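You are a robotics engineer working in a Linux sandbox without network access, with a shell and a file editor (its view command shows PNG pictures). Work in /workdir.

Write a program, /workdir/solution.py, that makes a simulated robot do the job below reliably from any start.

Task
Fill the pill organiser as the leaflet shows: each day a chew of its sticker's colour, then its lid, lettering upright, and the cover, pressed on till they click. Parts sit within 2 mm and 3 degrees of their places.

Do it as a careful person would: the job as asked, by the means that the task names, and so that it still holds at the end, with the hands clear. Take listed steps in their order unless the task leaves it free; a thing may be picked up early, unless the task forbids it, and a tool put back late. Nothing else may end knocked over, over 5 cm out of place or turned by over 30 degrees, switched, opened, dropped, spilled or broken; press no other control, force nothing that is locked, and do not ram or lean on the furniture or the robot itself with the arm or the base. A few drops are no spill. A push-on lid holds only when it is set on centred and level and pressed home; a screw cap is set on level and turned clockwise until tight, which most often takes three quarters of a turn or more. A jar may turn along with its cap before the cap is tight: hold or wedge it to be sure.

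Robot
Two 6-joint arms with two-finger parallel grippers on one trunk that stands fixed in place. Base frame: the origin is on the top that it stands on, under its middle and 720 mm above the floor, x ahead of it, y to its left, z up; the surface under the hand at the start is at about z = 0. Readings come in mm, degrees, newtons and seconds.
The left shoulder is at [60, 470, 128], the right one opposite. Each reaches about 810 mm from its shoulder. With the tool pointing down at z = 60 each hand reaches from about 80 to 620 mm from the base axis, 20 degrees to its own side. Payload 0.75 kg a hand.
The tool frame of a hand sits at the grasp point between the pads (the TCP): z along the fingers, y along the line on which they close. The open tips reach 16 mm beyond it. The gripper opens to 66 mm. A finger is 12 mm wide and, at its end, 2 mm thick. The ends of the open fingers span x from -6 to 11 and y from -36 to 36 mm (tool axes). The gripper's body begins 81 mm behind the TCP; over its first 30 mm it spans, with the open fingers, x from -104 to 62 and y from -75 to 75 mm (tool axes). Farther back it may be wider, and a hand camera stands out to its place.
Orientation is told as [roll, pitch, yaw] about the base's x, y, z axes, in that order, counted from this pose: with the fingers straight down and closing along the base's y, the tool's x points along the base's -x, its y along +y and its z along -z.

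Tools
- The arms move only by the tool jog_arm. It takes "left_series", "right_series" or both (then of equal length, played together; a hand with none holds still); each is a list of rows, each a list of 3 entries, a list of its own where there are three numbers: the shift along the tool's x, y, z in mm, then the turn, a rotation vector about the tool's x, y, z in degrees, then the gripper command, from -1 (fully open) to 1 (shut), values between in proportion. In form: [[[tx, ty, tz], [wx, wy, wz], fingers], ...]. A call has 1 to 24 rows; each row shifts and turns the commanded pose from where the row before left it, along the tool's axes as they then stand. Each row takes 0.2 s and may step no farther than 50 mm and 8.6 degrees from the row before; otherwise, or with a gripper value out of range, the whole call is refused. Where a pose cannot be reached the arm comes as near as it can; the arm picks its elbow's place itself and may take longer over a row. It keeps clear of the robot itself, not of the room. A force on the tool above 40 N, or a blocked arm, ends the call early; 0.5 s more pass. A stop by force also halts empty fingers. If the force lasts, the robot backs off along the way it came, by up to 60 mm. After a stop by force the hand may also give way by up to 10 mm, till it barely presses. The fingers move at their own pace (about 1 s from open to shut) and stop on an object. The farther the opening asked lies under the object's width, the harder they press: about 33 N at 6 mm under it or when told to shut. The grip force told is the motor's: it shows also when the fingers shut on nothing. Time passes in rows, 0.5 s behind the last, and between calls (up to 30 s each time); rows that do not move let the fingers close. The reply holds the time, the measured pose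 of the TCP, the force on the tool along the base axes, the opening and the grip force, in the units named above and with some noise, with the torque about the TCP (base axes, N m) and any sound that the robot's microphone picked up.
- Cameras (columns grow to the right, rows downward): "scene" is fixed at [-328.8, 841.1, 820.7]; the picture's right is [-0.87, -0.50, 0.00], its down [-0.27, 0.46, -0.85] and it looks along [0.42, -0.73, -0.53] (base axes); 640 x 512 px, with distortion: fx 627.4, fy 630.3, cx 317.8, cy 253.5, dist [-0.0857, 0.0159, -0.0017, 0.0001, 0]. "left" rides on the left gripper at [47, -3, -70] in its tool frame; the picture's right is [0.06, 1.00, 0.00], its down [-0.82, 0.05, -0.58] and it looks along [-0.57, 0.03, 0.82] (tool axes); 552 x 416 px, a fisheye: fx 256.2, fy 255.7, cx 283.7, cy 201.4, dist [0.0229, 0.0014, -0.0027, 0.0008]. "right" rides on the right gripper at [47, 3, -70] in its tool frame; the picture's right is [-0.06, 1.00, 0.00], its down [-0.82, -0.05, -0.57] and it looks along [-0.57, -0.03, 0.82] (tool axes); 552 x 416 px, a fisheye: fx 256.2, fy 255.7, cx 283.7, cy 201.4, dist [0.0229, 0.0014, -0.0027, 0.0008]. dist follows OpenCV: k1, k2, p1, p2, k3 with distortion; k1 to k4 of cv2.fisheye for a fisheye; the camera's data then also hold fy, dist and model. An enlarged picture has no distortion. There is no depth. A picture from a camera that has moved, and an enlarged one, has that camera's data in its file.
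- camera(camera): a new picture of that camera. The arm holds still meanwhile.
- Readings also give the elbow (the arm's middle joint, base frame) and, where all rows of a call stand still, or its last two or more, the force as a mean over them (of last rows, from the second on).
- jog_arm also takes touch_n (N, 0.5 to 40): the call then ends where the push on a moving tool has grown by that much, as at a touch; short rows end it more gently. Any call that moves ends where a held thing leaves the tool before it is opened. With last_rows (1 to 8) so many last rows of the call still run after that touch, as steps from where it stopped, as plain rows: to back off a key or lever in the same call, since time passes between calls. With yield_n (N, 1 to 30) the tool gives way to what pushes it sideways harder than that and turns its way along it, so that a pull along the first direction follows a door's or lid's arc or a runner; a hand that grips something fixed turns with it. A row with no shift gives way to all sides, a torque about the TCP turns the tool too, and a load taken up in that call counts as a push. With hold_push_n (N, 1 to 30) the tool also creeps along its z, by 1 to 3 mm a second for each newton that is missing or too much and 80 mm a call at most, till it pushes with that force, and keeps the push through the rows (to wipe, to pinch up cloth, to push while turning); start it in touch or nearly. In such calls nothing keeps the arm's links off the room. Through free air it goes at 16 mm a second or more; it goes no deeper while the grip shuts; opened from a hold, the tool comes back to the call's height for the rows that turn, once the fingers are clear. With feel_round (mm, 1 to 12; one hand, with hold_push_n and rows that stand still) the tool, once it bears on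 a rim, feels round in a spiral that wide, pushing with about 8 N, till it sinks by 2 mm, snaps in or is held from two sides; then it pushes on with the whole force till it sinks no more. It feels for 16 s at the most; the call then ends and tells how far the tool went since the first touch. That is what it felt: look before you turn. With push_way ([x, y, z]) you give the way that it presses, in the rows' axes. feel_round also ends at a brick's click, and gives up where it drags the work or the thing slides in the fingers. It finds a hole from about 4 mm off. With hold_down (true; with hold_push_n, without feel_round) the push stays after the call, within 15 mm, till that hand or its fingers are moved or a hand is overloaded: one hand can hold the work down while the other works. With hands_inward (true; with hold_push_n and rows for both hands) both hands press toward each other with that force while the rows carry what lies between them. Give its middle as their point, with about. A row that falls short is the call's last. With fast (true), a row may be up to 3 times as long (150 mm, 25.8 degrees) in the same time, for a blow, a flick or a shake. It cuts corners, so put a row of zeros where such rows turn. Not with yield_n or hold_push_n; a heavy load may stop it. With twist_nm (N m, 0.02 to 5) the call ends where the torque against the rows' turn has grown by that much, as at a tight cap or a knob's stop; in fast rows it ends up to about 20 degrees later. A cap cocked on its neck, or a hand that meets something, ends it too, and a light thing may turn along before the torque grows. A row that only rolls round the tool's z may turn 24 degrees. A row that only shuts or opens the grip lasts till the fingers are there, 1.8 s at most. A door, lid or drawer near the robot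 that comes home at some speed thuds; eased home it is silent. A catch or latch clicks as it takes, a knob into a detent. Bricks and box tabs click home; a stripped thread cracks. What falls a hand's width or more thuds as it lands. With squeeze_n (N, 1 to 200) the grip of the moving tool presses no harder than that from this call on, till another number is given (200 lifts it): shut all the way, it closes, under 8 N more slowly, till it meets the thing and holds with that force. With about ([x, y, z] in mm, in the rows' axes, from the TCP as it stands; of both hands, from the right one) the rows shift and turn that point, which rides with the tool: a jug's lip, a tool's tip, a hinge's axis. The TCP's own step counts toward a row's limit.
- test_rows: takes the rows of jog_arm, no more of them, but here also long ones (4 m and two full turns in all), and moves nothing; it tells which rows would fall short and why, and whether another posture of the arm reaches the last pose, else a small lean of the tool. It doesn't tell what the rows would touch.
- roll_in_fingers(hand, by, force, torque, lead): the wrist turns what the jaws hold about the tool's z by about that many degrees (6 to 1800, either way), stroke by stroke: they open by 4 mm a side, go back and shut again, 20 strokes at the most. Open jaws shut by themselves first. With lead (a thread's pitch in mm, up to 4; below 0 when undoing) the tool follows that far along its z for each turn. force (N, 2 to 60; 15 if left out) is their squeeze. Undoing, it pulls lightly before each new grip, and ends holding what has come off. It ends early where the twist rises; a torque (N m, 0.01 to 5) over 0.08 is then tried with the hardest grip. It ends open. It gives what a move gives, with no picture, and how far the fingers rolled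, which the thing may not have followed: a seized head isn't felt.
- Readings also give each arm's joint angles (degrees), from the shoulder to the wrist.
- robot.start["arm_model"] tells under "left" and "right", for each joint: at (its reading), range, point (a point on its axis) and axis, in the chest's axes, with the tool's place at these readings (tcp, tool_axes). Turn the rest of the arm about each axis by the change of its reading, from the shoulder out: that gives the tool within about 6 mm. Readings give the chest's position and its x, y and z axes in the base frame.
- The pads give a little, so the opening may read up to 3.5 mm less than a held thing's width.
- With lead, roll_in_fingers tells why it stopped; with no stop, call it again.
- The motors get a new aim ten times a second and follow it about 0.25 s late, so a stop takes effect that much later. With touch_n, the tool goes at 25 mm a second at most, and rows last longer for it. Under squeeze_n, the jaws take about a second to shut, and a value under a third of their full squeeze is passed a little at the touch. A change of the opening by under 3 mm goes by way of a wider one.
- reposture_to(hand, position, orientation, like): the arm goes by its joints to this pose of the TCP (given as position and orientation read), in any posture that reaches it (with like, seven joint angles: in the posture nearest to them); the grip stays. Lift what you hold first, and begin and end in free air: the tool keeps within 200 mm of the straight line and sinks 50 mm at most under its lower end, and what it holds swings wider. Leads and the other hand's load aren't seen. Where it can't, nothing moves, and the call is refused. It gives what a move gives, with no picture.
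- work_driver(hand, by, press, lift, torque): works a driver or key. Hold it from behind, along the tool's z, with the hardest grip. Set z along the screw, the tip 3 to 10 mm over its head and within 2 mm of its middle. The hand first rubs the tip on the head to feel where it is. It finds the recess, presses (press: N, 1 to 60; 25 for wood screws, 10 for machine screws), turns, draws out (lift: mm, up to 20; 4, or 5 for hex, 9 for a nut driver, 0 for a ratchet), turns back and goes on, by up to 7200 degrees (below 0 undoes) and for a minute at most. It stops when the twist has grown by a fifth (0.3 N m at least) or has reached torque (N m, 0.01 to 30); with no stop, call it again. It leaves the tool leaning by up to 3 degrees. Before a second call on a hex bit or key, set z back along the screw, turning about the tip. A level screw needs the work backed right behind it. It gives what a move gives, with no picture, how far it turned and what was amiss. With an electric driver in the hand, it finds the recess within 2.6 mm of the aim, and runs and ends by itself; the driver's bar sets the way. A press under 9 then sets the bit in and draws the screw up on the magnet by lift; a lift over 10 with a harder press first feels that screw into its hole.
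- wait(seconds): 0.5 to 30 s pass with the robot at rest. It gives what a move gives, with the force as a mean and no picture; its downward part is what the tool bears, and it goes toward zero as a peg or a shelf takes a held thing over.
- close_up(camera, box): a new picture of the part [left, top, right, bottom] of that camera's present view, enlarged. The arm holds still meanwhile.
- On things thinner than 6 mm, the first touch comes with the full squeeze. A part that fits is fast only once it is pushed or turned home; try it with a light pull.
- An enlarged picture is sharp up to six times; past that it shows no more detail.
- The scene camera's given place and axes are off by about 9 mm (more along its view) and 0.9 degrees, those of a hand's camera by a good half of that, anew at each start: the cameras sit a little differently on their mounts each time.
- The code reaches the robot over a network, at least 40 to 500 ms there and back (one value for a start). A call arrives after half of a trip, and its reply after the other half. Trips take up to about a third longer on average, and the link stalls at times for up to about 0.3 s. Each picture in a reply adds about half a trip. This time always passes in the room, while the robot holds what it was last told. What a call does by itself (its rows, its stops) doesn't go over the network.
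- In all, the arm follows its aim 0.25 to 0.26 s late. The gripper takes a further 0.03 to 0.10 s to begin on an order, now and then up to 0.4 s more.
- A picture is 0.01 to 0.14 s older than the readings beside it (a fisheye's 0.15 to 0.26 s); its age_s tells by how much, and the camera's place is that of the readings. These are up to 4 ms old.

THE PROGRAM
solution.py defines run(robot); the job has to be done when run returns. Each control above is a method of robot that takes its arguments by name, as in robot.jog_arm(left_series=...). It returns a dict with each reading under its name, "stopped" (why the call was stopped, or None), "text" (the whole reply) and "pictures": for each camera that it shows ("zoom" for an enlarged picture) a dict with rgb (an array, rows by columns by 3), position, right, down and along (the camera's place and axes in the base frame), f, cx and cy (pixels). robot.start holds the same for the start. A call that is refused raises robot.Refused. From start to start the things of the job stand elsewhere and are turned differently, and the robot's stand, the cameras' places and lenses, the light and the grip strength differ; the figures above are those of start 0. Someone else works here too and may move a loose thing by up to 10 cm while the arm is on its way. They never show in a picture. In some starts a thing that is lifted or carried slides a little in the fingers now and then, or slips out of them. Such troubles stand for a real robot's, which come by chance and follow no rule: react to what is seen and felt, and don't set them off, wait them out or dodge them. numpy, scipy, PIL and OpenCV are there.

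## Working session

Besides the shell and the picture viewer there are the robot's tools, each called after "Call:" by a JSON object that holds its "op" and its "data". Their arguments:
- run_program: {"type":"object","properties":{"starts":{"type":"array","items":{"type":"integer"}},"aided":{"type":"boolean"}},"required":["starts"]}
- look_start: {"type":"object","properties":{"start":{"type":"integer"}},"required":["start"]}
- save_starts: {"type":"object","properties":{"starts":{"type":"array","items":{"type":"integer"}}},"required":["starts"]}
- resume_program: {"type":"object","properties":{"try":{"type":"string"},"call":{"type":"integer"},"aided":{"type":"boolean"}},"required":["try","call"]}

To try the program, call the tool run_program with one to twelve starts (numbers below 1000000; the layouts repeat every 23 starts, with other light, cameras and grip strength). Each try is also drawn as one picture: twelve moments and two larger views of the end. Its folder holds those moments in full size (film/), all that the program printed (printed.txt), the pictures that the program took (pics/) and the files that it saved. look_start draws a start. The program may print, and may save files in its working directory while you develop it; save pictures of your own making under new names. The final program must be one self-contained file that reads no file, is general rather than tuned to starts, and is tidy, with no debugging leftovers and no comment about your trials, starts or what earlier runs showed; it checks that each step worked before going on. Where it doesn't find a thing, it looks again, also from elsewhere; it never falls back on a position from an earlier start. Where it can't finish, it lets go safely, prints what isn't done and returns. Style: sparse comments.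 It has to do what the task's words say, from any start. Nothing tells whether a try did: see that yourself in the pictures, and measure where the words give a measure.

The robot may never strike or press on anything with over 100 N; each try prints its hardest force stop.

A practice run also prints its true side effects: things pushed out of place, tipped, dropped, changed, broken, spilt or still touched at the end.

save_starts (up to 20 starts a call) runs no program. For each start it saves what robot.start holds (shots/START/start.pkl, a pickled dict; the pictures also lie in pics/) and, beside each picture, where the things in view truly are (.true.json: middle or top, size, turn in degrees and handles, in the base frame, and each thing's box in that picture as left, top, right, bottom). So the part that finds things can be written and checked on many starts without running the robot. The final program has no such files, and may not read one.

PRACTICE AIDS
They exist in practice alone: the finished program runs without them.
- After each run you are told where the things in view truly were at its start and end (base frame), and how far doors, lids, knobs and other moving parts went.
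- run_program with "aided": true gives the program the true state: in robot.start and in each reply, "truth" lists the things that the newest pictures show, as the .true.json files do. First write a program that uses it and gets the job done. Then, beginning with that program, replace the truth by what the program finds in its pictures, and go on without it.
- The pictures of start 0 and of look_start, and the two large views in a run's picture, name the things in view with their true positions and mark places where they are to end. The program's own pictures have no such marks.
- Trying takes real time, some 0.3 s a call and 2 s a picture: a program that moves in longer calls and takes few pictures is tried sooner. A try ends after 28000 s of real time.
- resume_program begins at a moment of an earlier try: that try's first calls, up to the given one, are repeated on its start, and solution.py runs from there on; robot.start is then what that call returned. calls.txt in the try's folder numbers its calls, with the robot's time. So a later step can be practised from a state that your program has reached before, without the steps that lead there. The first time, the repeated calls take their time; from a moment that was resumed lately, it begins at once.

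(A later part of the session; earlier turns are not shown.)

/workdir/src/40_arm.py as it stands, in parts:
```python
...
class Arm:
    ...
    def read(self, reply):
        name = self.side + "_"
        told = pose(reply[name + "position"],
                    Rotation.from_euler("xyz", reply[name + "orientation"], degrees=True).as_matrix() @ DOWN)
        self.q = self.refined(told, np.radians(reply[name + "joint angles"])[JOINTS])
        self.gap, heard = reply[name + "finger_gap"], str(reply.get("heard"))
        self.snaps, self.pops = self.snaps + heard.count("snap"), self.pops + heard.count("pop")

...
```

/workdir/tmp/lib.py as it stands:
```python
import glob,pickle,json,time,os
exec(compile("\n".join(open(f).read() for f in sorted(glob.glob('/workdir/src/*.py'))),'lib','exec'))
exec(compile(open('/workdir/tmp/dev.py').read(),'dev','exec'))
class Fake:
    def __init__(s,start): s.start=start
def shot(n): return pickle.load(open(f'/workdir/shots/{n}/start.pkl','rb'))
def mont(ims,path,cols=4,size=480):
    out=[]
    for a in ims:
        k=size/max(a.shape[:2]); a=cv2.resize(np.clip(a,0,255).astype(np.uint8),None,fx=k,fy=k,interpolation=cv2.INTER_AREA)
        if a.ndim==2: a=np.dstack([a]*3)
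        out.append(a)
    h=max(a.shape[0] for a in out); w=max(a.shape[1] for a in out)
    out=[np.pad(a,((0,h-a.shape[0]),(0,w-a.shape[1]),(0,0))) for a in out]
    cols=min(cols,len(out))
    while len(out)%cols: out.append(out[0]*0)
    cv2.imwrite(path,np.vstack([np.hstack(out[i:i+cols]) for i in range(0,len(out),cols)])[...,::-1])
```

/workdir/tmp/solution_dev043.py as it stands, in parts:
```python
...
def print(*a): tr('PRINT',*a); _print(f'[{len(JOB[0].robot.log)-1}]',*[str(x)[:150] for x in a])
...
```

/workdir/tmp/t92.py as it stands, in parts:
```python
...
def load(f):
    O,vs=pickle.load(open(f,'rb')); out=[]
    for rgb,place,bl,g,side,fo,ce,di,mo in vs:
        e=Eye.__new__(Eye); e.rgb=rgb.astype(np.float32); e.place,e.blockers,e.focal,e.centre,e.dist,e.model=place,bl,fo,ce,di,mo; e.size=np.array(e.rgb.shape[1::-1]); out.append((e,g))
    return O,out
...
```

Call:
{"op": "run_program", "data": {"starts": [136,143,135,140], "aided": true}}

```text
start 136: the program ran to its end; ended at 401 s after 229 calls; force stops 1, the hardest at 40 N; side effects: none; picture: runs/067_start136/film.png
truly, at the start (base frame, mm): calcium chew middle [30.0, 186.0, 7.0], turned 38.0 degrees; iron chew middle [164.0, 135.0, 7.0], turned 33.0 degrees; calcium chew middle [236.0, 182.0, 7.0], turned -70.0 degrees; zinc chew middle [368.0, 55.0, 7.0], turned -121.0 degrees; iron chew middle [222.0, 246.0, 7.0], turned 173.0 degrees; calcium chew middle [144.0, -59.0, 7.0], turned -116.0 degrees; zinc chew middle [200.0, 289.0, 7.0], turned -41.0 degrees; monday lid middle [328.0, -483.0, 8.0], turned 33.0 degrees; tuesday lid middle [531.0, -305.0, 8.0], turned -59.0 degrees; wednesday lid middle [318.0, -243.0, 8.0], turned -7.0 degrees;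 thursday lid middle [159.0, -120.0, 8.0], turned -133.0 degrees; friday lid middle [134.0, 71.0, 8.0], turned -69.0 degrees; saturday lid middle [195.0, -247.0, 8.0], turned -68.0 degrees; sunday lid middle [50.0, -290.0, 8.0], turned 99.0 degrees; organiser cover middle [414.0, -108.0, 13.0], turned -104.0 degrees; pill organiser middle [268.0, -40.0, 20.0], turned -90.0 degrees
truly, at the end (base frame, mm): calcium chew middle [30.0, 186.0, 7.0], turned 38.0 degrees; iron chew middle [279.0, -75.0, 16.0], turned 179.0 degrees; calcium chew middle [236.0, 182.0, 7.0], turned -70.0 degrees; zinc chew middle [368.0, 55.0, 7.0], turned -121.0 degrees; iron chew middle [82.0, -41.0, 7.0], turned 90.0 degrees; calcium chew middle [144.0, -59.0, 7.0], turned -116.0 degrees; zinc chew middle [200.0, 289.0, 7.0], turned -41.0 degrees; monday lid middle [328.0, -483.0, 8.0], turned 33.0 degrees; tuesday lid middle [531.0, -305.0, 8.0], turned -59.0 degrees; wednesday lid middle [318.0, -243.0, 8.0], turned -7.0 degrees; thursday lid middle [279.0, -40.0, 37.0], turned -90.0 degrees; friday lid middle [279.0, -76.0, 37.0], turned -90.0 degrees; saturday lid middle [195.0, -247.0, 8.0], turned -68.0 degrees; sunday lid middle [50.0, -290.0, 8.0], turned 99.0 degrees; organiser cover middle [414.0, -108.0, 13.0], turned -104.0 degrees; lane divider middle [327.0, 421.0, 30.0], turned -90.0 degrees
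[99] Trying again: the left arm was stopped: stopped in row 5 (left hand): the force on the tool passed its limit at 40 N (the readings are from after the stop); the com
checked 4 left 4 calls [] maxF 7
[229] The organiser is filled and closed.
i4:1.3/0.7 i4:0.2/0.2 c4:0.1/0.1 c| c4:0.1/0.2 c|| left 0 calls 230 clock 400.7 real 594 MB 306

start 143: the program ran to its end; ended at 311 s after 166 calls; force stops 0; side effects: none; picture: runs/067_start143/film.png
truly, at the start (base frame, mm): calcium chew middle [250.0, 147.0, 7.0], turned -35.0 degrees; iron chew middle [162.0, 39.0, 7.0], turned 28.0 degrees; calcium chew middle [350.0, 142.0, 7.0], turned -3.0 degrees; zinc chew middle [331.0, 233.0, 7.0], turned 1.0 degrees; iron chew middle [141.0, 102.0, 7.0], turned -106.0 degrees; calcium chew middle [251.0, -161.0, 7.0], turned -175.0 degrees; zinc chew middle [385.0, 41.0, 7.0], turned 74.0 degrees; monday lid middle [410.0, -472.0, 8.0], turned -52.0 degrees; tuesday lid middle [406.0, -537.0, 8.0], turned -92.0 degrees; wednesday lid middle [429.0, -182.0, 8.0], turned 92.0 degrees; thursday lid middle [441.0, -120.0, 8.0], turned -81.0 degrees; friday lid middle [274.0, -377.0, 8.0], turned 103.0 degrees; saturday lid middle [318.0, -448.0, 8.0], turned 35.0 degrees; sunday lid middle [440.0, -244.0, 8.0], turned 98.0 degrees; organiser cover middle [161.0, -140.0, 13.0], turned 91.0 degrees; pill organiser middle [318.0, -140.0, 20.0], turned -90.0 degrees
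truly, at the end (base frame, mm): calcium chew middle [250.0, 147.0, 7.0], turned -35.0 degrees; iron chew middle [319.0, -175.0, 18.0], turned 171.0 degrees; calcium chew middle [350.0, 142.0, 7.0], turned -3.0 degrees; zinc chew middle [331.0, 233.0, 7.0], turned 1.0 degrees; iron chew middle [141.0, 102.0, 7.0], turned -106.0 degrees; calcium chew middle [251.0, -161.0, 7.0], turned -175.0 degrees; zinc chew middle [385.0, 41.0, 7.0], turned 74.0 degrees; monday lid middle [410.0, -472.0, 8.0], turned -52.0 degrees; tuesday lid middle [406.0, -537.0, 8.0], turned -92.0 degrees; thursday lid middle [441.0, -120.0, 8.0], turned -81.0 degrees; friday lid middle [274.0, -377.0, 8.0], turned 103.0 degrees; saturday lid middle [318.0, -448.0, 8.0], turned 35.0 degrees; organiser cover middle [161.0, -140.0, 13.0], turned 91.0 degrees; price ticket middle [230.0, 430.0, 29.0], turned -90.0 degrees; lane divider middle [377.0, 429.0, 30.0], turned -90.0 degrees; lane divider middle [377.0, 393.0, 30.0], turned -90.0 degrees
[93] Trying again: the brown chew is not seen in its place
[126] Trying again: the brown chew slipped out
[164] Stopped: the brown chew has fallen where the fingers cannot take it
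[166] Not done: Friday's chew; Thursday's lid; Friday's lid
i4:0.8/0.2 left 3 calls 167 clock 311.0 real 475 MB 250

start 135: the program ran to its end; ended at 370 s after 205 calls; force stops 0; side effects: none; picture: runs/067_start135/film.png
truly, at the start (base frame, mm): calcium chew middle [115.0, -74.0, 7.0], turned -77.0 degrees; iron chew middle [329.0, 226.0, 7.0], turned 106.0 degrees; calcium chew middle [221.0, 5.0, 7.0], turned 101.0 degrees; zinc chew middle [228.0, 62.0, 7.0], turned 64.0 degrees; iron chew middle [403.0, 89.0, 7.0], turned 172.0 degrees; calcium chew middle [136.0, 81.0, 7.0], turned 175.0 degrees; zinc chew middle [278.0, 94.0, 7.0], turned 79.0 degrees; monday lid middle [407.0, -407.0, 8.0], turned 167.0 degrees; tuesday lid middle [292.0, -323.0, 8.0], turned 65.0 degrees; wednesday lid middle [169.0, -133.0, 8.0], turned 12.0 degrees; thursday lid middle [195.0, -218.0, 8.0], turned -90.0 degrees; friday lid middle [232.0, -63.0, 8.0], turned 1.0 degrees; saturday lid middle [155.0, -18.0, 8.0], turned -47.0 degrees; sunday lid middle [110.0, -334.0, 8.0], turned 4.0 degrees; organiser cover middle [442.0, -115.0, 13.0], turned -90.0 degrees; pill organiser middle [318.0, -90.0, 20.0], turned -90.0 degrees
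truly, at the end (base frame, mm): calcium chew middle [115.0, -74.0, 7.0], turned -77.0 degrees; iron chew middle [329.0, 226.0, 7.0], turned 106.0 degrees; calcium chew middle [221.0, 5.0, 7.0], turned 101.0 degrees; zinc chew middle [228.0, 62.0, 7.0], turned 64.0 degrees; iron chew middle [330.0, -126.0, 16.0], turned -90.0 degrees; calcium chew middle [136.0, 81.0, 7.0], turned 175.0 degrees; zinc chew middle [278.0, 94.0, 7.0], turned 79.0 degrees; monday lid middle [407.0, -407.0, 8.0], turned 167.0 degrees; tuesday lid middle [292.0, -323.0, 8.0], turned 65.0 degrees; wednesday lid middle [169.0, -133.0, 8.0], turned 12.0 degrees; thursday lid middle [330.0, -90.0, 37.0], turned -90.0 degrees; friday lid middle [330.0, -126.0, 37.0], turned -90.0 degrees; saturday lid middle [155.0, -18.0, 8.0], turned -47.0 degrees; sunday lid middle [110.0, -334.0, 8.0], turned 4.0 degrees; organiser cover middle [442.0, -115.0, 13.0], turned -90.0 degrees; lane divider middle [377.0, 443.0, 30.0], turned -90.0 degrees
placed 4 right tilt 8 wide side to lid True dy 2.4
checked 4 right 38 calls [] maxF 10
[205] The organiser is filled and closed.
i4:1.3/0.1 i4:0.2/1.0 c4:0.4/0.5 c| c4:2.3/2.1 c4:2.3/2.1 c4:2.5/2.0 c4:2.5/2.1 i4:2.7/1.9 i4:0.5/0.0 c4:0.7/0.1 c4:0.7/0.1 c|| left 0 calls 206 clock 369.4 real 565 MB 309

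start 140: the program ran to its end; ended at 517 s after 334 calls; force stops 0; side effects: none; picture: runs/067_start140/film.png
truly, at the start (base frame, mm): calcium chew middle [246.0, 137.0, 7.0], turned -3.0 degrees; iron chew middle [294.0, 158.0, 7.0], turned -96.0 degrees; calcium chew middle [308.0, 197.0, 7.0], turned 26.0 degrees; zinc chew middle [339.0, 330.0, 7.0], turned 6.0 degrees; iron chew middle [236.0, -122.0, 7.0], turned -12.0 degrees; calcium chew middle [514.0, -148.0, 7.0], turned -178.0 degrees; zinc chew middle [185.0, 18.0, 7.0], turned -40.0 degrees; monday lid middle [367.0, -299.0, 8.0], turned 111.0 degrees; tuesday lid middle [402.0, -482.0, 8.0], turned 71.0 degrees; wednesday lid middle [455.0, -291.0, 8.0], turned -171.0 degrees; thursday lid middle [352.0, -405.0, 8.0], turned -37.0 degrees; friday lid middle [120.0, -287.0, 8.0], turned -179.0 degrees; saturday lid middle [186.0, -157.0, 8.0], turned -91.0 degrees; sunday lid middle [90.0, -170.0, 8.0], turned -12.0 degrees; organiser cover middle [426.0, -88.0, 13.0], turned -91.0 degrees; pill organiser middle [318.0, -40.0, 20.0], turned -90.0 degrees
truly, at the end (base frame, mm): calcium chew middle [246.0, 137.0, 7.0], turned -3.0 degrees; iron chew middle [294.0, 158.0, 7.0], turned -96.0 degrees; calcium chew middle [308.0, 197.0, 7.0], turned 26.0 degrees; zinc chew middle [339.0, 330.0, 7.0], turned 6.0 degrees; iron chew middle [330.0, -76.0, 16.0], turned -91.0 degrees; calcium chew middle [514.0, -148.0, 7.0], turned -178.0 degrees; zinc chew middle [185.0, 18.0, 7.0], turned -40.0 degrees; monday lid middle [367.0, -299.0, 8.0], turned 111.0 degrees; tuesday lid middle [402.0, -482.0, 8.0], turned 71.0 degrees; wednesday lid middle [455.0, -291.0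, 8.0], turned -171.0 degrees; thursday lid middle [330.0, -40.0, 37.0], turned -90.0 degrees; friday lid middle [330.0, -76.0, 37.0], turned -90.0 degrees; saturday lid middle [186.0, -157.0, 8.0], turned -91.0 degrees; sunday lid middle [90.0, -170.0, 8.0], turned -12.0 degrees; organiser cover middle [426.0, -88.0, 13.0], turned -91.0 degrees; price ticket middle [230.0, 442.0, 29.0], turned -90.0 degrees
placed 4 right tilt 8 wide side to lid True dy 2.4
checked 4 right 50 calls [] maxF 13
[280] Trying again: the Friday lid is not where it was
[334] The organiser is filled and closed.
i4:1.8/0.1 i4:1.5/0.0 i4:0.6/0.5 c4:0.5/0.7 c| c4:2.4/2.7 c4:2.4/2.6 c4:2.6/2.8 c4:2.6/2.7 i4:2.7/2.5 i4:0.2/0.3 c4:0.5/0.4 c4:0.5/0.5 c|| left 0 calls 335 clock 517.4 real 806 MB 310
```

```bash
cd /workdir; cat src/*.py > solution.py; python3 -m py_compile solution.py && awk 'length>128' solution.py | wc -l; cp solution.py old/solution_068.py; awk -F'[][]' '$2>=68 && $2<=94' runs/067_start143/trace.txt | cut -c1-170 | grep -v "  org True" | tail -22; echo; awk -F'[][]' '$2>=84 && $2<=100' runs/067_start136/trace.txt | cut -c1-170 | grep -v "  org True" | tail -14
```

```text
0
[68]   letter 0.98 [ 0.1 -0.  -0.3 -0.5  0.4 -0.2]
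[68]   on seat [-2.6  0.4 -0.1 -1.3  1.5 -0.1]
[68]   to_floor -0.1 0.999
[76]   settle 1.91
[77]   settle 1.3
[78]   letter 0.98 [-0.1  0.   0.6  0.1  0.3  0.1]
[78]   on seat [-1.7  0.3  0.7 -0.4  0.9  0.6]
[86]   settle 1.5
[87]   settle 0.94
[88]   letter 0.98 [ 0.1  0.   0.3 -0.2  0.7  0.1]
[88]   on seat [-0.7  0.6  0.4  0.1 -0.9  0.3]
[89]   fingers 20.9 gap 19.5 moved [ 0.2 -0.8  0.3  0.1 -0.1  0.2] elbow 98
[90]   fingers 19.0 gap 19.5 moved [ 0. -0.  0.  0.  0.  0.] elbow 98
[91]   letter 0.98 [-0.8  0.2  0.1 -0.   0.   0.2]
[91]   to_floor 0.1 1.0
[91]   seen brown chew 4 [-0.8  0.2  0.   0.   0.   0.2] truth [-0.7 -0.2 16. ] yaw -2 tilt 0
[93]   letter 0.30 [ 0.3  3.1 -0.   0.   0.  -8.2]
[93]   measure brown chew 0.26 31 [-2.3  1.5 -0.  -0.  -0.  -0.2]
[93] PRINT Trying again: the brown chew is not seen in its place

[88]   to_floor 2.4 1.027
[89]   fingers 20.6 gap 18.7 moved [ 0.3 -0.5  0.   0.1  0.1  0. ] elbow 53
[90]   fingers 18.2 gap 19.0 moved [-0.  -0.1 -0.   0.   0.  -0. ] elbow 53
[91]   letter 0.94 [-0.5 -1.  -0.6 -0.3  0.7 -0.7]
[91]   to_floor -0.6 1.021
[91]   seen brown chew 4 [-0.8 -1.   0.   0.   0.  -0.7] truth [-0.7 -1.1 16. ] yaw -2 tilt 0
[92]   fingers 0.0 gap 17.4 moved [-0.1  0.7  0.3 -0.1 -0.   0.1] elbow 53
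[92]   grip brown chew 17.4 [-0.9  0.  -0.4  0.   0.3  0. ]
[93]   settle 0.69
[94]   settle 0.82
[95]   letter 0.95 [ 0.2  0.  -0.4 -0.9  1.6  0.3]
[95]   on seat [-1.  -0.3  0.2  0.3  1.6 -0.2]
[99]   EVENT None stopped in row 5 (left hand): the force on the tool passed its limit at 40 N (the readings are from after the stop); the commanded
[99] PRINT Trying again: the left arm was stopped: stopped in row 5 (left hand): the force on the tool passed its limit at 40 N (the readings are from after the stop); th
```

Call:
{"op": "run_program", "data": {"starts": [144,145,146,147,148,149,150,151,152,153]}}

```text
start 144: the program ran to its end; ended at 1758 s after 894 calls; force stops 0; side effects: none; picture: runs/068_start144/film.png
truly, at the start (base frame, mm): calcium chew middle [388.0, 91.0, 7.0], turned 165.0 degrees; iron chew middle [144.0, -17.0, 7.0], turned 88.0 degrees; calcium chew middle [463.0, 87.0, 7.0], turned 34.0 degrees; zinc chew middle [166.0, 263.0, 7.0], turned 71.0 degrees; iron chew middle [325.0, 134.0, 7.0], turned 43.0 degrees; calcium chew middle [421.0, 130.0, 7.0], turned 47.0 degrees; zinc chew middle [415.0, 174.0, 7.0], turned 154.0 degrees; monday lid middle [55.0, -215.0, 8.0], turned -59.0 degrees; tuesday lid middle [386.0, -530.0, 8.0], turned -49.0 degrees; wednesday lid middle [196.0, -103.0, 8.0], turned 176.0 degrees; thursday lid middle [354.0, -258.0, 8.0], turned 110.0 degrees; friday lid middle [294.0, -366.0, 8.0], turned 21.0 degrees; saturday lid middle [563.0, -359.0, 8.0], turned 1.0 degrees; sunday lid middle [193.0, -198.0, 8.0], turned -150.0 degrees; organiser cover middle [448.0, -83.0, 13.0], turned -90.0 degrees; pill organiser middle [318.0, -90.0, 20.0], turned -90.0 degrees
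truly, at the end (base frame, mm): zinc chew middle [330.0, -198.0, 16.0], turned 2.0 degrees; monday lid middle [331.0, 19.0, 37.0], turned -90.0 degrees; tuesday lid middle [331.0, -17.0, 37.0], turned -90.0 degrees; wednesday lid middle [331.0, -53.0, 37.0], turned -90.0 degrees; thursday lid middle [331.0, -89.0, 37.0], turned -89.0 degrees; friday lid middle [331.0, -125.0, 37.0], turned -90.0 degrees; saturday lid middle [331.0, -161.0, 37.0], turned -91.0 degrees; sunday lid middle [331.0, -197.0, 37.0], turned -90.0 degrees; organiser cover middle [331.0, -89.0, 35.0], turned -90.0 degrees; price ticket middle [230.0, 392.0, 29.0], turned -90.0 degrees; ticket holder middle [230.0, 392.0, 8.0], turned -90.0 degrees; divider holder middle [377.0, 425.0, 10.0], turned -90.0 degrees; price ticket middle [230.0, 304.0, 29.0], turned -90.0 degrees; pill organiser middle [319.0, -89.0, 20.0], turned -90.0 degrees
The organiser is filled and closed.

start 145: the program ran to its end; ended at 1205 s after 731 calls; force stops 0; side effects: none; picture: runs/068_start145/film.png
truly, at the start (base frame, mm): calcium chew middle [380.0, 68.0, 7.0], turned 1.0 degrees; iron chew middle [180.0, -50.0, 7.0], turned -69.0 degrees; calcium chew middle [259.0, 42.0, 7.0], turned 169.0 degrees; zinc chew middle [218.0, -41.0, 7.0], turned -96.0 degrees; iron chew middle [460.0, 56.0, 7.0], turned 36.0 degrees; calcium chew middle [196.0, -242.0, 7.0], turned 178.0 degrees; zinc chew middle [303.0, 27.0, 7.0], turned 180.0 degrees; monday lid middle [215.0, -408.0, 8.0], turned -22.0 degrees; tuesday lid middle [196.0, -140.0, 8.0], turned -168.0 degrees; wednesday lid middle [330.0, -399.0, 8.0], turned -47.0 degrees; thursday lid middle [260.0, -510.0, 8.0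], turned -113.0 degrees; friday lid middle [480.0, -511.0, 8.0], turned 43.0 degrees; saturday lid middle [130.0, -175.0, 8.0], turned -161.0 degrees; sunday lid middle [338.0, -521.0, 8.0], turned 56.0 degrees; organiser cover middle [416.0, -206.0, 13.0], turned -93.0 degrees; price ticket middle [230.0, 204.0, 29.0], turned -90.0 degrees
truly, at the end (base frame, mm): calcium chew middle [331.0, -260.0, 16.0], turned 1.0 degrees; zinc chew middle [331.0, -297.0, 16.0], turned -179.0 degrees; monday lid middle [331.0, -81.0, 37.0], turned -90.0 degrees; tuesday lid middle [331.0, -117.0, 37.0], turned -90.0 degrees; wednesday lid middle [331.0, -153.0, 37.0], turned -90.0 degrees; thursday lid middle [331.0, -189.0, 37.0], turned -90.0 degrees; friday lid middle [331.0, -225.0, 37.0], turned -90.0 degrees; saturday lid middle [331.0, -261.0, 37.0], turned -90.0 degrees; sunday lid middle [331.0, -297.0, 37.0], turned -90.0 degrees; organiser cover middle [331.0, -189.0, 35.0], turned -90.0 degrees; lane divider middle [377.0, 379.0, 30.0], turned -90.0 degrees; lane divider middle [377.0, 343.0, 30.0], turned -90.0 degrees; lane divider middle [377.0, 307.0, 30.0], turned -90.0 degrees; display stand middle [316.0, 560.0, 37.0], turned -90.0 degrees; divider holder middle [377.0, 325.0, 10.0], turned -90.0 degrees; lane divider middle [377.0, 271.0, 30.0], turned -90.0 degrees
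The organiser is filled and closed.

start 146: the program ran to its end; ended at 1305 s after 781 calls; force stops 0; side effects: none; picture: runs/068_start146/film.png
truly, at the start (base frame, mm): calcium chew middle [230.0, -111.0, 7.0], turned -171.0 degrees; iron chew middle [312.0, 162.0, 7.0], turned 37.0 degrees; calcium chew middle [388.0, 117.0, 7.0], turned 177.0 degrees; zinc chew middle [367.0, 230.0, 7.0], turned 111.0 degrees; iron chew middle [278.0, 325.0, 7.0], turned -101.0 degrees; calcium chew middle [314.0, 276.0, 7.0], turned 58.0 degrees; zinc chew middle [505.0, 290.0, 7.0], turned -150.0 degrees; monday lid middle [126.0, -293.0, 8.0], turned -13.0 degrees; tuesday lid middle [476.0, -279.0, 8.0], turned 75.0 degrees; wednesday lid middle [369.0, -417.0, 8.0], turned -24.0 degrees; thursday lid middle [497.0, -208.0, 8.0], turned 139.0 degrees; friday lid middle [142.0, -160.0, 8.0], turned 8.0 degrees; saturday lid middle [258.0, -304.0, 8.0], turned 30.0 degrees; sunday lid middle [224.0, -162.0, 8.0], turned 4.0 degrees; organiser cover middle [469.0, 1.0, 13.0], turned -79.0 degrees; pill organiser middle [318.0, -40.0, 20.0], turned -90.0 degrees
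truly, at the end (base frame, mm): monday lid middle [331.0, 67.0, 37.0], turned -90.0 degrees; tuesday lid middle [331.0, 31.0, 37.0], turned -90.0 degrees; wednesday lid middle [331.0, -5.0, 37.0], turned -90.0 degrees; thursday lid middle [331.0, -41.0, 37.0], turned -90.0 degrees; friday lid middle [331.0, -77.0, 37.0], turned -90.0 degrees; saturday lid middle [331.0, -113.0, 37.0], turned -90.0 degrees; sunday lid middle [331.0, -149.0, 37.0], turned -90.0 degrees; organiser cover middle [331.0, -41.0, 35.0], turned -90.0 degrees; price ticket middle [230.0, 442.0, 29.0], turned -90.0 degrees; lane divider middle [377.0, 421.0, 30.0], turned -90.0 degrees; lane divider middle [377.0, 457.0, 30.0], turned -90.0 degrees; price ticket middle [230.0, 354.0, 29.0], turned -90.0 degrees; lane divider middle [377.0, 493.0, 30.0], turned -90.0 degrees; ticket holder middle [230.0, 442.0, 8.0], turned -90.0 degrees; price ticket middle [230.0, 530.0, 29.0], turned -90.0 degrees; lane divider middle [377.0, 529.0, 30.0], turned -90.0 degrees
The organiser is filled and closed.

start 147: the program ran to its end; ended at 1097 s after 673 calls; force stops 0; side effects: none; picture: runs/068_start147/film.png
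truly, at the start (base frame, mm): calcium chew middle [224.0, 196.0, 7.0], turned -154.0 degrees; iron chew middle [246.0, 102.0, 7.0], turned 116.0 degrees; calcium chew middle [189.0, -102.0, 7.0], turned -95.0 degrees; zinc chew middle [413.0, 180.0, 7.0], turned -151.0 degrees; iron chew middle [146.0, 180.0, 7.0], turned 135.0 degrees; calcium chew middle [231.0, -46.0, 7.0], turned 152.0 degrees; zinc chew middle [372.0, 97.0, 7.0], turned 92.0 degrees; monday lid middle [200.0, -313.0, 8.0], turned -123.0 degrees; tuesday lid middle [374.0, -488.0, 8.0], turned 127.0 degrees; wednesday lid middle [116.0, -229.0, 8.0], turned 169.0 degrees; thursday lid middle [296.0, -392.0, 8.0], turned 106.0 degrees; friday lid middle [219.0, -211.0, 8.0], turned -90.0 degrees; saturday lid middle [459.0, -362.0, 8.0], turned 57.0 degrees; sunday lid middle [347.0, -301.0, 8.0], turned -73.0 degrees; organiser cover middle [448.0, -29.0, 13.0], turned -95.0 degrees; pill organiser middle [318.0, -90.0, 20.0], turned -90.0 degrees
truly, at the end (base frame, mm): zinc chew middle [331.0, -197.0, 16.0], turned -90.0 degrees; monday lid middle [331.0, 19.0, 37.0], turned -90.0 degrees; tuesday lid middle [331.0, -17.0, 37.0], turned -90.0 degrees; wednesday lid middle [331.0, -53.0, 37.0], turned -90.0 degrees; thursday lid middle [331.0, -89.0, 37.0], turned -90.0 degrees; friday lid middle [331.0, -125.0, 37.0], turned -90.0 degrees; saturday lid middle [331.0, -161.0, 37.0], turned -90.0 degrees; sunday lid middle [331.0, -197.0, 37.0], turned -90.0 degrees; organiser cover middle [331.0, -89.0, 35.0], turned -90.0 degrees; price ticket middle [230.0, 392.0, 29.0], turned -90.0 degrees; lane divider middle [377.0, 443.0, 30.0], turned -90.0 degrees; lane divider middle [377.0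, 407.0, 30.0], turned -90.0 degrees; price ticket middle [230.0, 480.0, 29.0], turned -90.0 degrees; lane divider middle [377.0, 479.0, 30.0], turned -90.0 degrees; lane divider middle [377.0, 371.0, 30.0], turned -90.0 degrees; ticket holder middle [230.0, 392.0, 8.0], turned -90.0 degrees
The organiser is filled and closed.

start 148: the program ran to its end; ended at 1107 s after 677 calls; force stops 0; side effects: lane ticket lutein tipped; ticket holder was pushed out of place; lane ticket lutein was pushed out of place; picture: runs/068_start148/film.png
truly, at the start (base frame, mm): calcium chew middle [85.0, 24.0, 7.0], turned -144.0 degrees; iron chew middle [343.0, 165.0, 7.0], turned 122.0 degrees; calcium chew middle [436.0, 190.0, 7.0], turned 79.0 degrees; zinc chew middle [99.0, 127.0, 7.0], turned -48.0 degrees; iron chew middle [341.0, 248.0, 7.0], turned -61.0 degrees; calcium chew middle [93.0, 220.0, 7.0], turned 116.0 degrees; zinc chew middle [140.0, 40.0, 7.0], turned -52.0 degrees; monday lid middle [439.0, -386.0, 8.0], turned 56.0 degrees; tuesday lid middle [307.0, -487.0, 8.0], turned 9.0 degrees; wednesday lid middle [37.0, -98.0, 8.0], turned -116.0 degrees; thursday lid middle [124.0, -43.0, 8.0], turned -157.0 degrees; friday lid middle [172.0, -321.0, 8.0], turned 172.0 degrees; saturday lid middle [138.0, -149.0, 8.0], turned 163.0 degrees; sunday lid middle [351.0, -280.0, 8.0], turned -169.0 degrees; organiser cover middle [433.0, -32.0, 13.0], turned -92.0 degrees; pill organiser middle [268.0, -40.0, 20.0], turned -90.0 degrees
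truly, at the end (base frame, mm): calcium chew middle [281.0, -111.0, 16.0], turned -90.0 degrees; iron chew middle [281.0, -75.0, 16.0], turned -91.0 degrees; zinc chew middle [281.0, -39.0, 16.0], turned -90.0 degrees; iron chew middle [281.0, 33.0, 16.0], turned 180.0 degrees; calcium chew middle [281.0, -3.0, 16.0], turned 90.0 degrees; zinc chew middle [282.0, -147.0, 16.0], turned -89.0 degrees; monday lid middle [281.0, 69.0, 37.0], turned -90.0 degrees; tuesday lid middle [281.0, 33.0, 37.0], turned -90.0 degrees; wednesday lid middle [281.0, -3.0, 37.0], turned -90.0 degrees; thursday lid middle [281.0, -39.0, 37.0], turned -90.0 degrees; friday lid middle [281.0, -75.0, 37.0], turned -89.0 degrees; saturday lid middle [281.0, -111.0, 37.0], turned -91.0 degrees; sunday lid middle [281.0, -147.0, 37.0], turned -90.0 degrees; organiser cover middle [281.0, -39.0, 35.0], turned -90.0 degrees; lane divider middle [327.0, 421.0, 30.0], turned -90.0 degrees; lane divider middle [327.0, 457.0, 30.0], turned -90.0 degrees
Trying again: the Tuesday lid is not where it was
The organiser is filled and closed.

start 149: the program ran to its end; ended at 1250 s after 821 calls; force stops 0; side effects: none; picture: runs/068_start149/film.png
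truly, at the start (base frame, mm): calcium chew middle [258.0, 93.0, 7.0], turned 9.0 degrees; iron chew middle [201.0, -30.0, 7.0], turned 97.0 degrees; calcium chew middle [367.0, 202.0, 7.0], turned 170.0 degrees; zinc chew middle [117.0, 107.0, 7.0], turned 48.0 degrees; iron chew middle [168.0, 13.0, 7.0], turned 94.0 degrees; calcium chew middle [293.0, -299.0, 7.0], turned 138.0 degrees; zinc chew middle [315.0, 166.0, 7.0], turned -65.0 degrees; monday lid middle [201.0, -543.0, 8.0], turned -46.0 degrees; tuesday lid middle [280.0, -413.0, 8.0], turned 104.0 degrees; wednesday lid middle [388.0, -285.0, 8.0], turned 121.0 degrees; thursday lid middle [383.0, -553.0, 8.0], turned -120.0 degrees; friday lid middle [207.0, -243.0, 8.0], turned -91.0 degrees; saturday lid middle [154.0, -301.0, 8.0], turned 179.0 degrees; sunday lid middle [356.0, -352.0, 8.0], turned -95.0 degrees; organiser cover middle [420.0, -60.0, 13.0], turned -97.0 degrees; pill organiser middle [318.0, -90.0, 20.0], turned -90.0 degrees
truly, at the end (base frame, mm): calcium chew middle [331.0, -54.0, 16.0], turned -180.0 degrees; iron chew middle [330.0, -126.0, 16.0], turned 0.0 degrees; zinc chew middle [331.0, -90.0, 16.0], turned 180.0 degrees; iron chew middle [330.0, -19.0, 16.0], turned 180.0 degrees; calcium chew middle [331.0, -163.0, 16.0], turned 180.0 degrees; zinc chew middle [331.0, -199.0, 16.0], turned -180.0 degrees; monday lid middle [331.0, 17.0, 37.0], turned -90.0 degrees; tuesday lid middle [331.0, -19.0, 37.0], turned -90.0 degrees; wednesday lid middle [331.0, -55.0, 37.0], turned -90.0 degrees; thursday lid middle [331.0, -91.0, 37.0], turned -90.0 degrees; friday lid middle [331.0, -127.0, 37.0], turned -90.0 degrees; saturday lid middle [331.0, -163.0, 37.0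], turned -90.0 degrees; sunday lid middle [331.0, -199.0, 37.0], turned -90.0 degrees; organiser cover middle [331.0, -91.0, 35.0], turned -90.0 degrees; lane divider middle [377.0, 407.0, 30.0], turned -90.0 degrees; lane divider middle [377.0, 443.0, 30.0], turned -90.0 degrees
The organiser is filled and closed.

start 150: the program ran to its end; ended at 1535 s after 809 calls; force stops 0; side effects: none; picture: runs/068_start150/film.png
truly, at the start (base frame, mm): calcium chew middle [485.0, -35.0, 7.0], turned -35.0 degrees; iron chew middle [231.0, -191.0, 7.0], turned -112.0 degrees; calcium chew middle [479.0, 150.0, 7.0], turned 156.0 degrees; zinc chew middle [259.0, 152.0, 7.0], turned 116.0 degrees; iron chew middle [392.0, 125.0, 7.0], turned 86.0 degrees; calcium chew middle [186.0, 159.0, 7.0], turned -52.0 degrees; zinc chew middle [178.0, -117.0, 7.0], turned -145.0 degrees; monday lid middle [354.0, -439.0, 8.0], turned 15.0 degrees; tuesday lid middle [193.0, -461.0, 8.0], turned -69.0 degrees; wednesday lid middle [48.0, -275.0, 8.0], turned -40.0 degrees; thursday lid middle [195.0, -369.0, 8.0], turned 37.0 degrees; friday lid middle [411.0, -392.0, 8.0], turned -1.0 degrees; saturday lid middle [395.0, -305.0, 8.0], turned -14.0 degrees; sunday lid middle [164.0, -258.0, 8.0], turned -28.0 degrees; organiser cover middle [424.0, -82.0, 13.0], turned -90.0 degrees; pill organiser middle [318.0, -90.0, 20.0], turned -90.0 degrees
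truly, at the end (base frame, mm): zinc chew middle [331.0, -197.0, 16.0], turned -1.0 degrees; calcium chew middle [331.0, 20.0, 16.0], turned 90.0 degrees; monday lid middle [331.0, 19.0, 37.0], turned -90.0 degrees; tuesday lid middle [331.0, -17.0, 37.0], turned -90.0 degrees; wednesday lid middle [331.0, -53.0, 37.0], turned -90.0 degrees; thursday lid middle [331.0, -89.0, 37.0], turned -90.0 degrees; friday lid middle [331.0, -125.0, 37.0], turned -90.0 degrees; saturday lid middle [331.0, -161.0, 37.0], turned -90.0 degrees; sunday lid middle [331.0, -197.0, 37.0], turned -90.0 degrees; organiser cover middle [331.0, -89.0, 35.0], turned -90.0 degrees; price ticket middle [230.0, 392.0, 29.0], turned -90.0 degrees; lane divider middle [377.0, 371.0, 30.0], turned -90.0 degrees; ticket holder middle [230.0, 392.0, 8.0], turned -90.0 degrees; divider holder middle [377.0, 425.0, 10.0], turned -90.0 degrees; price ticket middle [230.0, 304.0, 29.0], turned -90.0 degrees; pill organiser middle [319.0, -89.0, 20.0], turned -90.0 degrees
The organiser is filled and closed.

start 151: the program ran to its end; ended at 1209 s after 656 calls; force stops 0; side effects: none; picture: runs/068_start151/film.png
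truly, at the start (base frame, mm): calcium chew middle [423.0, 374.0, 7.0], turned -25.0 degrees; iron chew middle [234.0, 93.0, 7.0], turned 67.0 degrees; calcium chew middle [403.0, 211.0, 7.0], turned 148.0 degrees; zinc chew middle [192.0, 108.0, 7.0], turned -95.0 degrees; iron chew middle [451.0, 160.0, 7.0], turned -119.0 degrees; calcium chew middle [167.0, 144.0, 7.0], turned 105.0 degrees; zinc chew middle [168.0, 211.0, 7.0], turned -11.0 degrees; monday lid middle [302.0, -441.0, 8.0], turned -108.0 degrees; tuesday lid middle [271.0, -228.0, 8.0], turned -156.0 degrees; wednesday lid middle [182.0, -103.0, 8.0], turned -158.0 degrees; thursday lid middle [217.0, -21.0, 8.0], turned 114.0 degrees; friday lid middle [220.0, -343.0, 8.0], turned -122.0 degrees; saturday lid middle [467.0, -414.0, 8.0], turned -115.0 degrees; sunday lid middle [378.0, -367.0, 8.0], turned -119.0 degrees; organiser cover middle [448.0, -71.0, 13.0], turned -104.0 degrees; pill organiser middle [318.0, -40.0, 20.0], turned -90.0 degrees
truly, at the end (base frame, mm): calcium chew middle [331.0, -111.0, 16.0], turned -91.0 degrees; monday lid middle [331.0, 69.0, 37.0], turned -90.0 degrees; tuesday lid middle [331.0, 33.0, 37.0], turned -90.0 degrees; wednesday lid middle [331.0, -3.0, 37.0], turned -90.0 degrees; thursday lid middle [331.0, -39.0, 37.0], turned -90.0 degrees; friday lid middle [331.0, -75.0, 37.0], turned -90.0 degrees; saturday lid middle [331.0, -111.0, 37.0], turned -90.0 degrees; sunday lid middle [331.0, -147.0, 37.0], turned -90.0 degrees; organiser cover middle [331.0, -39.0, 35.0], turned -90.0 degrees; price ticket middle [230.0, 442.0, 29.0], turned -90.0 degrees; lane divider middle [377.0, 421.0, 30.0], turned -90.0 degrees; lane divider middle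 [377.0, 457.0, 30.0], turned -90.0 degrees; price ticket middle [230.0, 354.0, 29.0], turned -90.0 degrees; lane divider middle [377.0, 493.0, 30.0], turned -90.0 degrees; ticket holder middle [230.0, 442.0, 8.0], turned -90.0 degrees; price ticket middle [230.0, 530.0, 29.0], turned -90.0 degrees
The organiser is filled and closed.

start 152: the program ran to its end; ended at 1402 s after 854 calls; force stops 0; side effects: none; picture: runs/068_start152/film.png
truly, at the start (base frame, mm): calcium chew middle [374.0, 93.0, 7.0], turned -83.0 degrees; iron chew middle [220.0, 188.0, 7.0], turned -90.0 degrees; calcium chew middle [246.0, 90.0, 7.0], turned -160.0 degrees; zinc chew middle [440.0, 136.0, 7.0], turned -86.0 degrees; iron chew middle [458.0, 180.0, 7.0], turned -137.0 degrees; calcium chew middle [213.0, 42.0, 7.0], turned -63.0 degrees; zinc chew middle [277.0, 143.0, 7.0], turned -152.0 degrees; monday lid middle [314.0, -462.0, 8.0], turned 123.0 degrees; tuesday lid middle [230.0, -322.0, 8.0], turned -176.0 degrees; wednesday lid middle [437.0, -299.0, 8.0], turned -175.0 degrees; thursday lid middle [161.0, -358.0, 8.0], turned -139.0 degrees; friday lid middle [214.0, -109.0, 8.0], turned 79.0 degrees; saturday lid middle [158.0, -254.0, 8.0], turned 47.0 degrees; sunday lid middle [441.0, -393.0, 8.0], turned 159.0 degrees; organiser cover middle [453.0, -86.0, 13.0], turned -101.0 degrees; pill organiser middle [318.0, -90.0, 20.0], turned -90.0 degrees
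truly, at the end (base frame, mm): calcium chew middle [329.0, 19.0, 16.0], turned 89.0 degrees; zinc chew middle [329.0, -196.0, 16.0], turned 90.0 degrees; monday lid middle [329.0, 19.0, 37.0], turned -90.0 degrees; tuesday lid middle [329.0, -17.0, 37.0], turned -90.0 degrees; wednesday lid middle [329.0, -53.0, 37.0], turned -90.0 degrees; thursday lid middle [329.0, -89.0, 37.0], turned -90.0 degrees; friday lid middle [329.0, -125.0, 37.0], turned -90.0 degrees; saturday lid middle [329.0, -161.0, 37.0], turned -90.0 degrees; sunday lid middle [329.0, -197.0, 37.0], turned -90.0 degrees; organiser cover middle [329.0, -89.0, 35.0], turned -90.0 degrees; lane divider middle [377.0, 443.0, 30.0], turned -90.0 degrees; lane divider middle [377.0, 407.0, 30.0], turned -90.0 degrees; lane divider middle [377.0, 479.0, 30.0], turned -90.0 degrees; lane divider middle [377.0, 371.0, 30.0], turned -90.0 degrees; divider holder middle [377.0, 425.0, 10.0], turned -90.0 degrees; ticket holder middle [230.0, 392.0, 8.0], turned -90.0 degrees
Trying again: the Sunday lid is not where it was
The organiser is filled and closed.

start 153: the program ran to its end; ended at 1543 s after 888 calls; force stops 0; side effects: none; picture: runs/068_start153/film.png
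truly, at the start (base frame, mm): calcium chew middle [210.0, 70.0, 7.0], turned 98.0 degrees; iron chew middle [416.0, 275.0, 7.0], turned -81.0 degrees; calcium chew middle [203.0, -16.0, 7.0], turned 20.0 degrees; zinc chew middle [493.0, 254.0, 7.0], turned -47.0 degrees; iron chew middle [510.0, 97.0, 7.0], turned -39.0 degrees; calcium chew middle [107.0, 36.0, 7.0], turned -180.0 degrees; zinc chew middle [187.0, 167.0, 7.0], turned -11.0 degrees; monday lid middle [253.0, -267.0, 8.0], turned -61.0 degrees; tuesday lid middle [219.0, -166.0, 8.0], turned 153.0 degrees; wednesday lid middle [475.0, -328.0, 8.0], turned -104.0 degrees; thursday lid middle [137.0, -227.0, 8.0], turned 80.0 degrees; friday lid middle [353.0, -350.0, 8.0], turned 32.0 degrees; saturday lid middle [163.0, -95.0, 8.0], turned 99.0 degrees; sunday lid middle [175.0, -361.0, 8.0], turned -52.0 degrees; organiser cover middle [447.0, -123.0, 13.0], turned -89.0 degrees; pill organiser middle [318.0, -40.0, 20.0], turned -90.0 degrees
truly, at the end (base frame, mm): calcium chew middle [331.0, -111.0, 16.0], turned -90.0 degrees; monday lid middle [331.0, 69.0, 37.0], turned -90.0 degrees; tuesday lid middle [331.0, 33.0, 37.0], turned -90.0 degrees; wednesday lid middle [331.0, -3.0, 37.0], turned -90.0 degrees; thursday lid middle [331.0, -39.0, 37.0], turned -90.0 degrees; friday lid middle [331.0, -75.0, 37.0], turned -90.0 degrees; saturday lid middle [331.0, -111.0, 37.0], turned -90.0 degrees; sunday lid middle [331.0, -147.0, 37.0], turned -90.0 degrees; organiser cover middle [331.0, -39.0, 35.0], turned -90.0 degrees; price ticket middle [230.0, 442.0, 29.0], turned -90.0 degrees; lane divider middle [377.0, 421.0, 30.0], turned -90.0 degrees; price ticket middle [230.0, 354.0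, 29.0], turned -90.0 degrees; ticket holder middle [230.0, 442.0, 8.0], turned -90.0 degrees; lane divider middle [377.0, 529.0, 30.0], turned -90.0 degrees; divider holder middle [377.0, 475.0, 10.0], turned -90.0 degrees; display stand middle [316.0, 710.0, 37.0], turned -90.0 degrees
The organiser is filled and closed.
```

```bash
cd /workdir; ls runs/068_start148/film; cat > tmp/t111.py <<'EOF'
exec(open('/workdir/tmp/lib.py').read())
for f in sorted(glob.glob('runs/068_start148/pics/*.json')):
    n=os.path.basename(f)[:-5]
    p=json.load(open(f))
    if p['position'][1]>90 and 'scene' not in n: print(n,np.round(p['position']).astype(int),np.round(p['along'],1),end=' | ')
EOF
python3 tmp/t111.py; ls shots | tr '\n' ' '
```

```text
00_0s.png
01_34s.png
02_88s.png
03_127s.png
04_176s.png
05_249s.png
06_389s.png
07_540s.png
08_714s.png
09_835s.png
10_976s.png
11_1107s.png
044_left [369 155 316] [ 0.  -0.4 -0.9] | 045_zoom [369 155 316] [ 0.  -0.4 -0.9] | 053_left [168 156 340] [ 0.  -0.3 -0.9] | 054_zoom [168 156 340] [ 0.  -0.3 -0.9] | 058_left [207 347 338] [ 0.  -0.4 -0.9] | 059_zoom [207 347 338] [ 0.  -0.4 -0.9] | 063_left [367 288 341] [ 0.4 -0.1 -0.9] | 064_zoom [367 288 341] [ 0.4 -0.1 -0.9] | 068_left [431 141 153] [ 0.1  0.6 -0.8] | 071_zoom [431 141 153] [ 0.1  0.6 -0.8] | 073_zoom [429 143 104] [ 0.1  0.6 -0.8] | 079_zoom [428 143  91] [ 0.1  0.6 -0.8] | 121_left [305 224 158] [ 0.5  0.3 -0.8] | 123_zoom [305 224 158] [ 0.5  0.3 -0.8] | 125_zoom [304 226 101] [ 0.5  0.3 -0.8] | 135_zoom [303 223  93] [ 0.5  0.3 -0.8] | 178_left [ 80 256 161] [ 0.3 -0.5 -0.8] | 180_zoom [ 80 256 161] [ 0.3 -0.5 -0.8] | 182_zoom [ 79 256 103] [ 0.3 -0.5 -0.8] | 197_zoom [ 80 257  95] [ 0.3 -0.5 -0.8] | 233_left [ 73 156 155] [ 0.5 -0.4 -0.8] | 235_zoom [ 73 156 155] [ 0.5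 -0.4 -0.8] | 237_zoom [ 72 156 106] [ 0.4 -0.4 -0.8] | 243_zoom [ 74 157  94] [ 0.4 -0.4 -0.8] | 256_zoom [ 74 156  94] [ 0.4 -0.4 -0.8] | 260_zoom [ 74 157  93] [ 0.4 -0.4 -0.8] | 291_left [326 189 164] [ 0.3 -0.3 -0.9] | 293_zoom [326 189 164] [ 0.3 -0.3 -0.9] | 295_zoom [328 185 111] [ 0.3 -0.3 -0.9] | 308_zoom [327 187 101] [ 0.3 -0.3 -0.9] | 450_left [187 357 170] [ 0.1 -0.3 -1. ] | 452_zoom [186 357 170] [ 0.1 -0.3 -1. ] | 454_zoom [186 365 130] [ 0.  -0.3 -1. ] | 512_left [156 338 372] [ 0.3 -0.2 -0.9] | 515_left [337 264 367] [ 0.3  0.2 -0.9] | 0 1 10 1000 1001 1002 1003 1004 1005 1006 1007 1008 1009 1010 1011 1012 1013 1014 1015 1016 1017 1018 1019 11 12 13 14 15 16 17 18 19 2 20 21 22 23 24 25 3 4 46 47 5 6 7 8 9 
```

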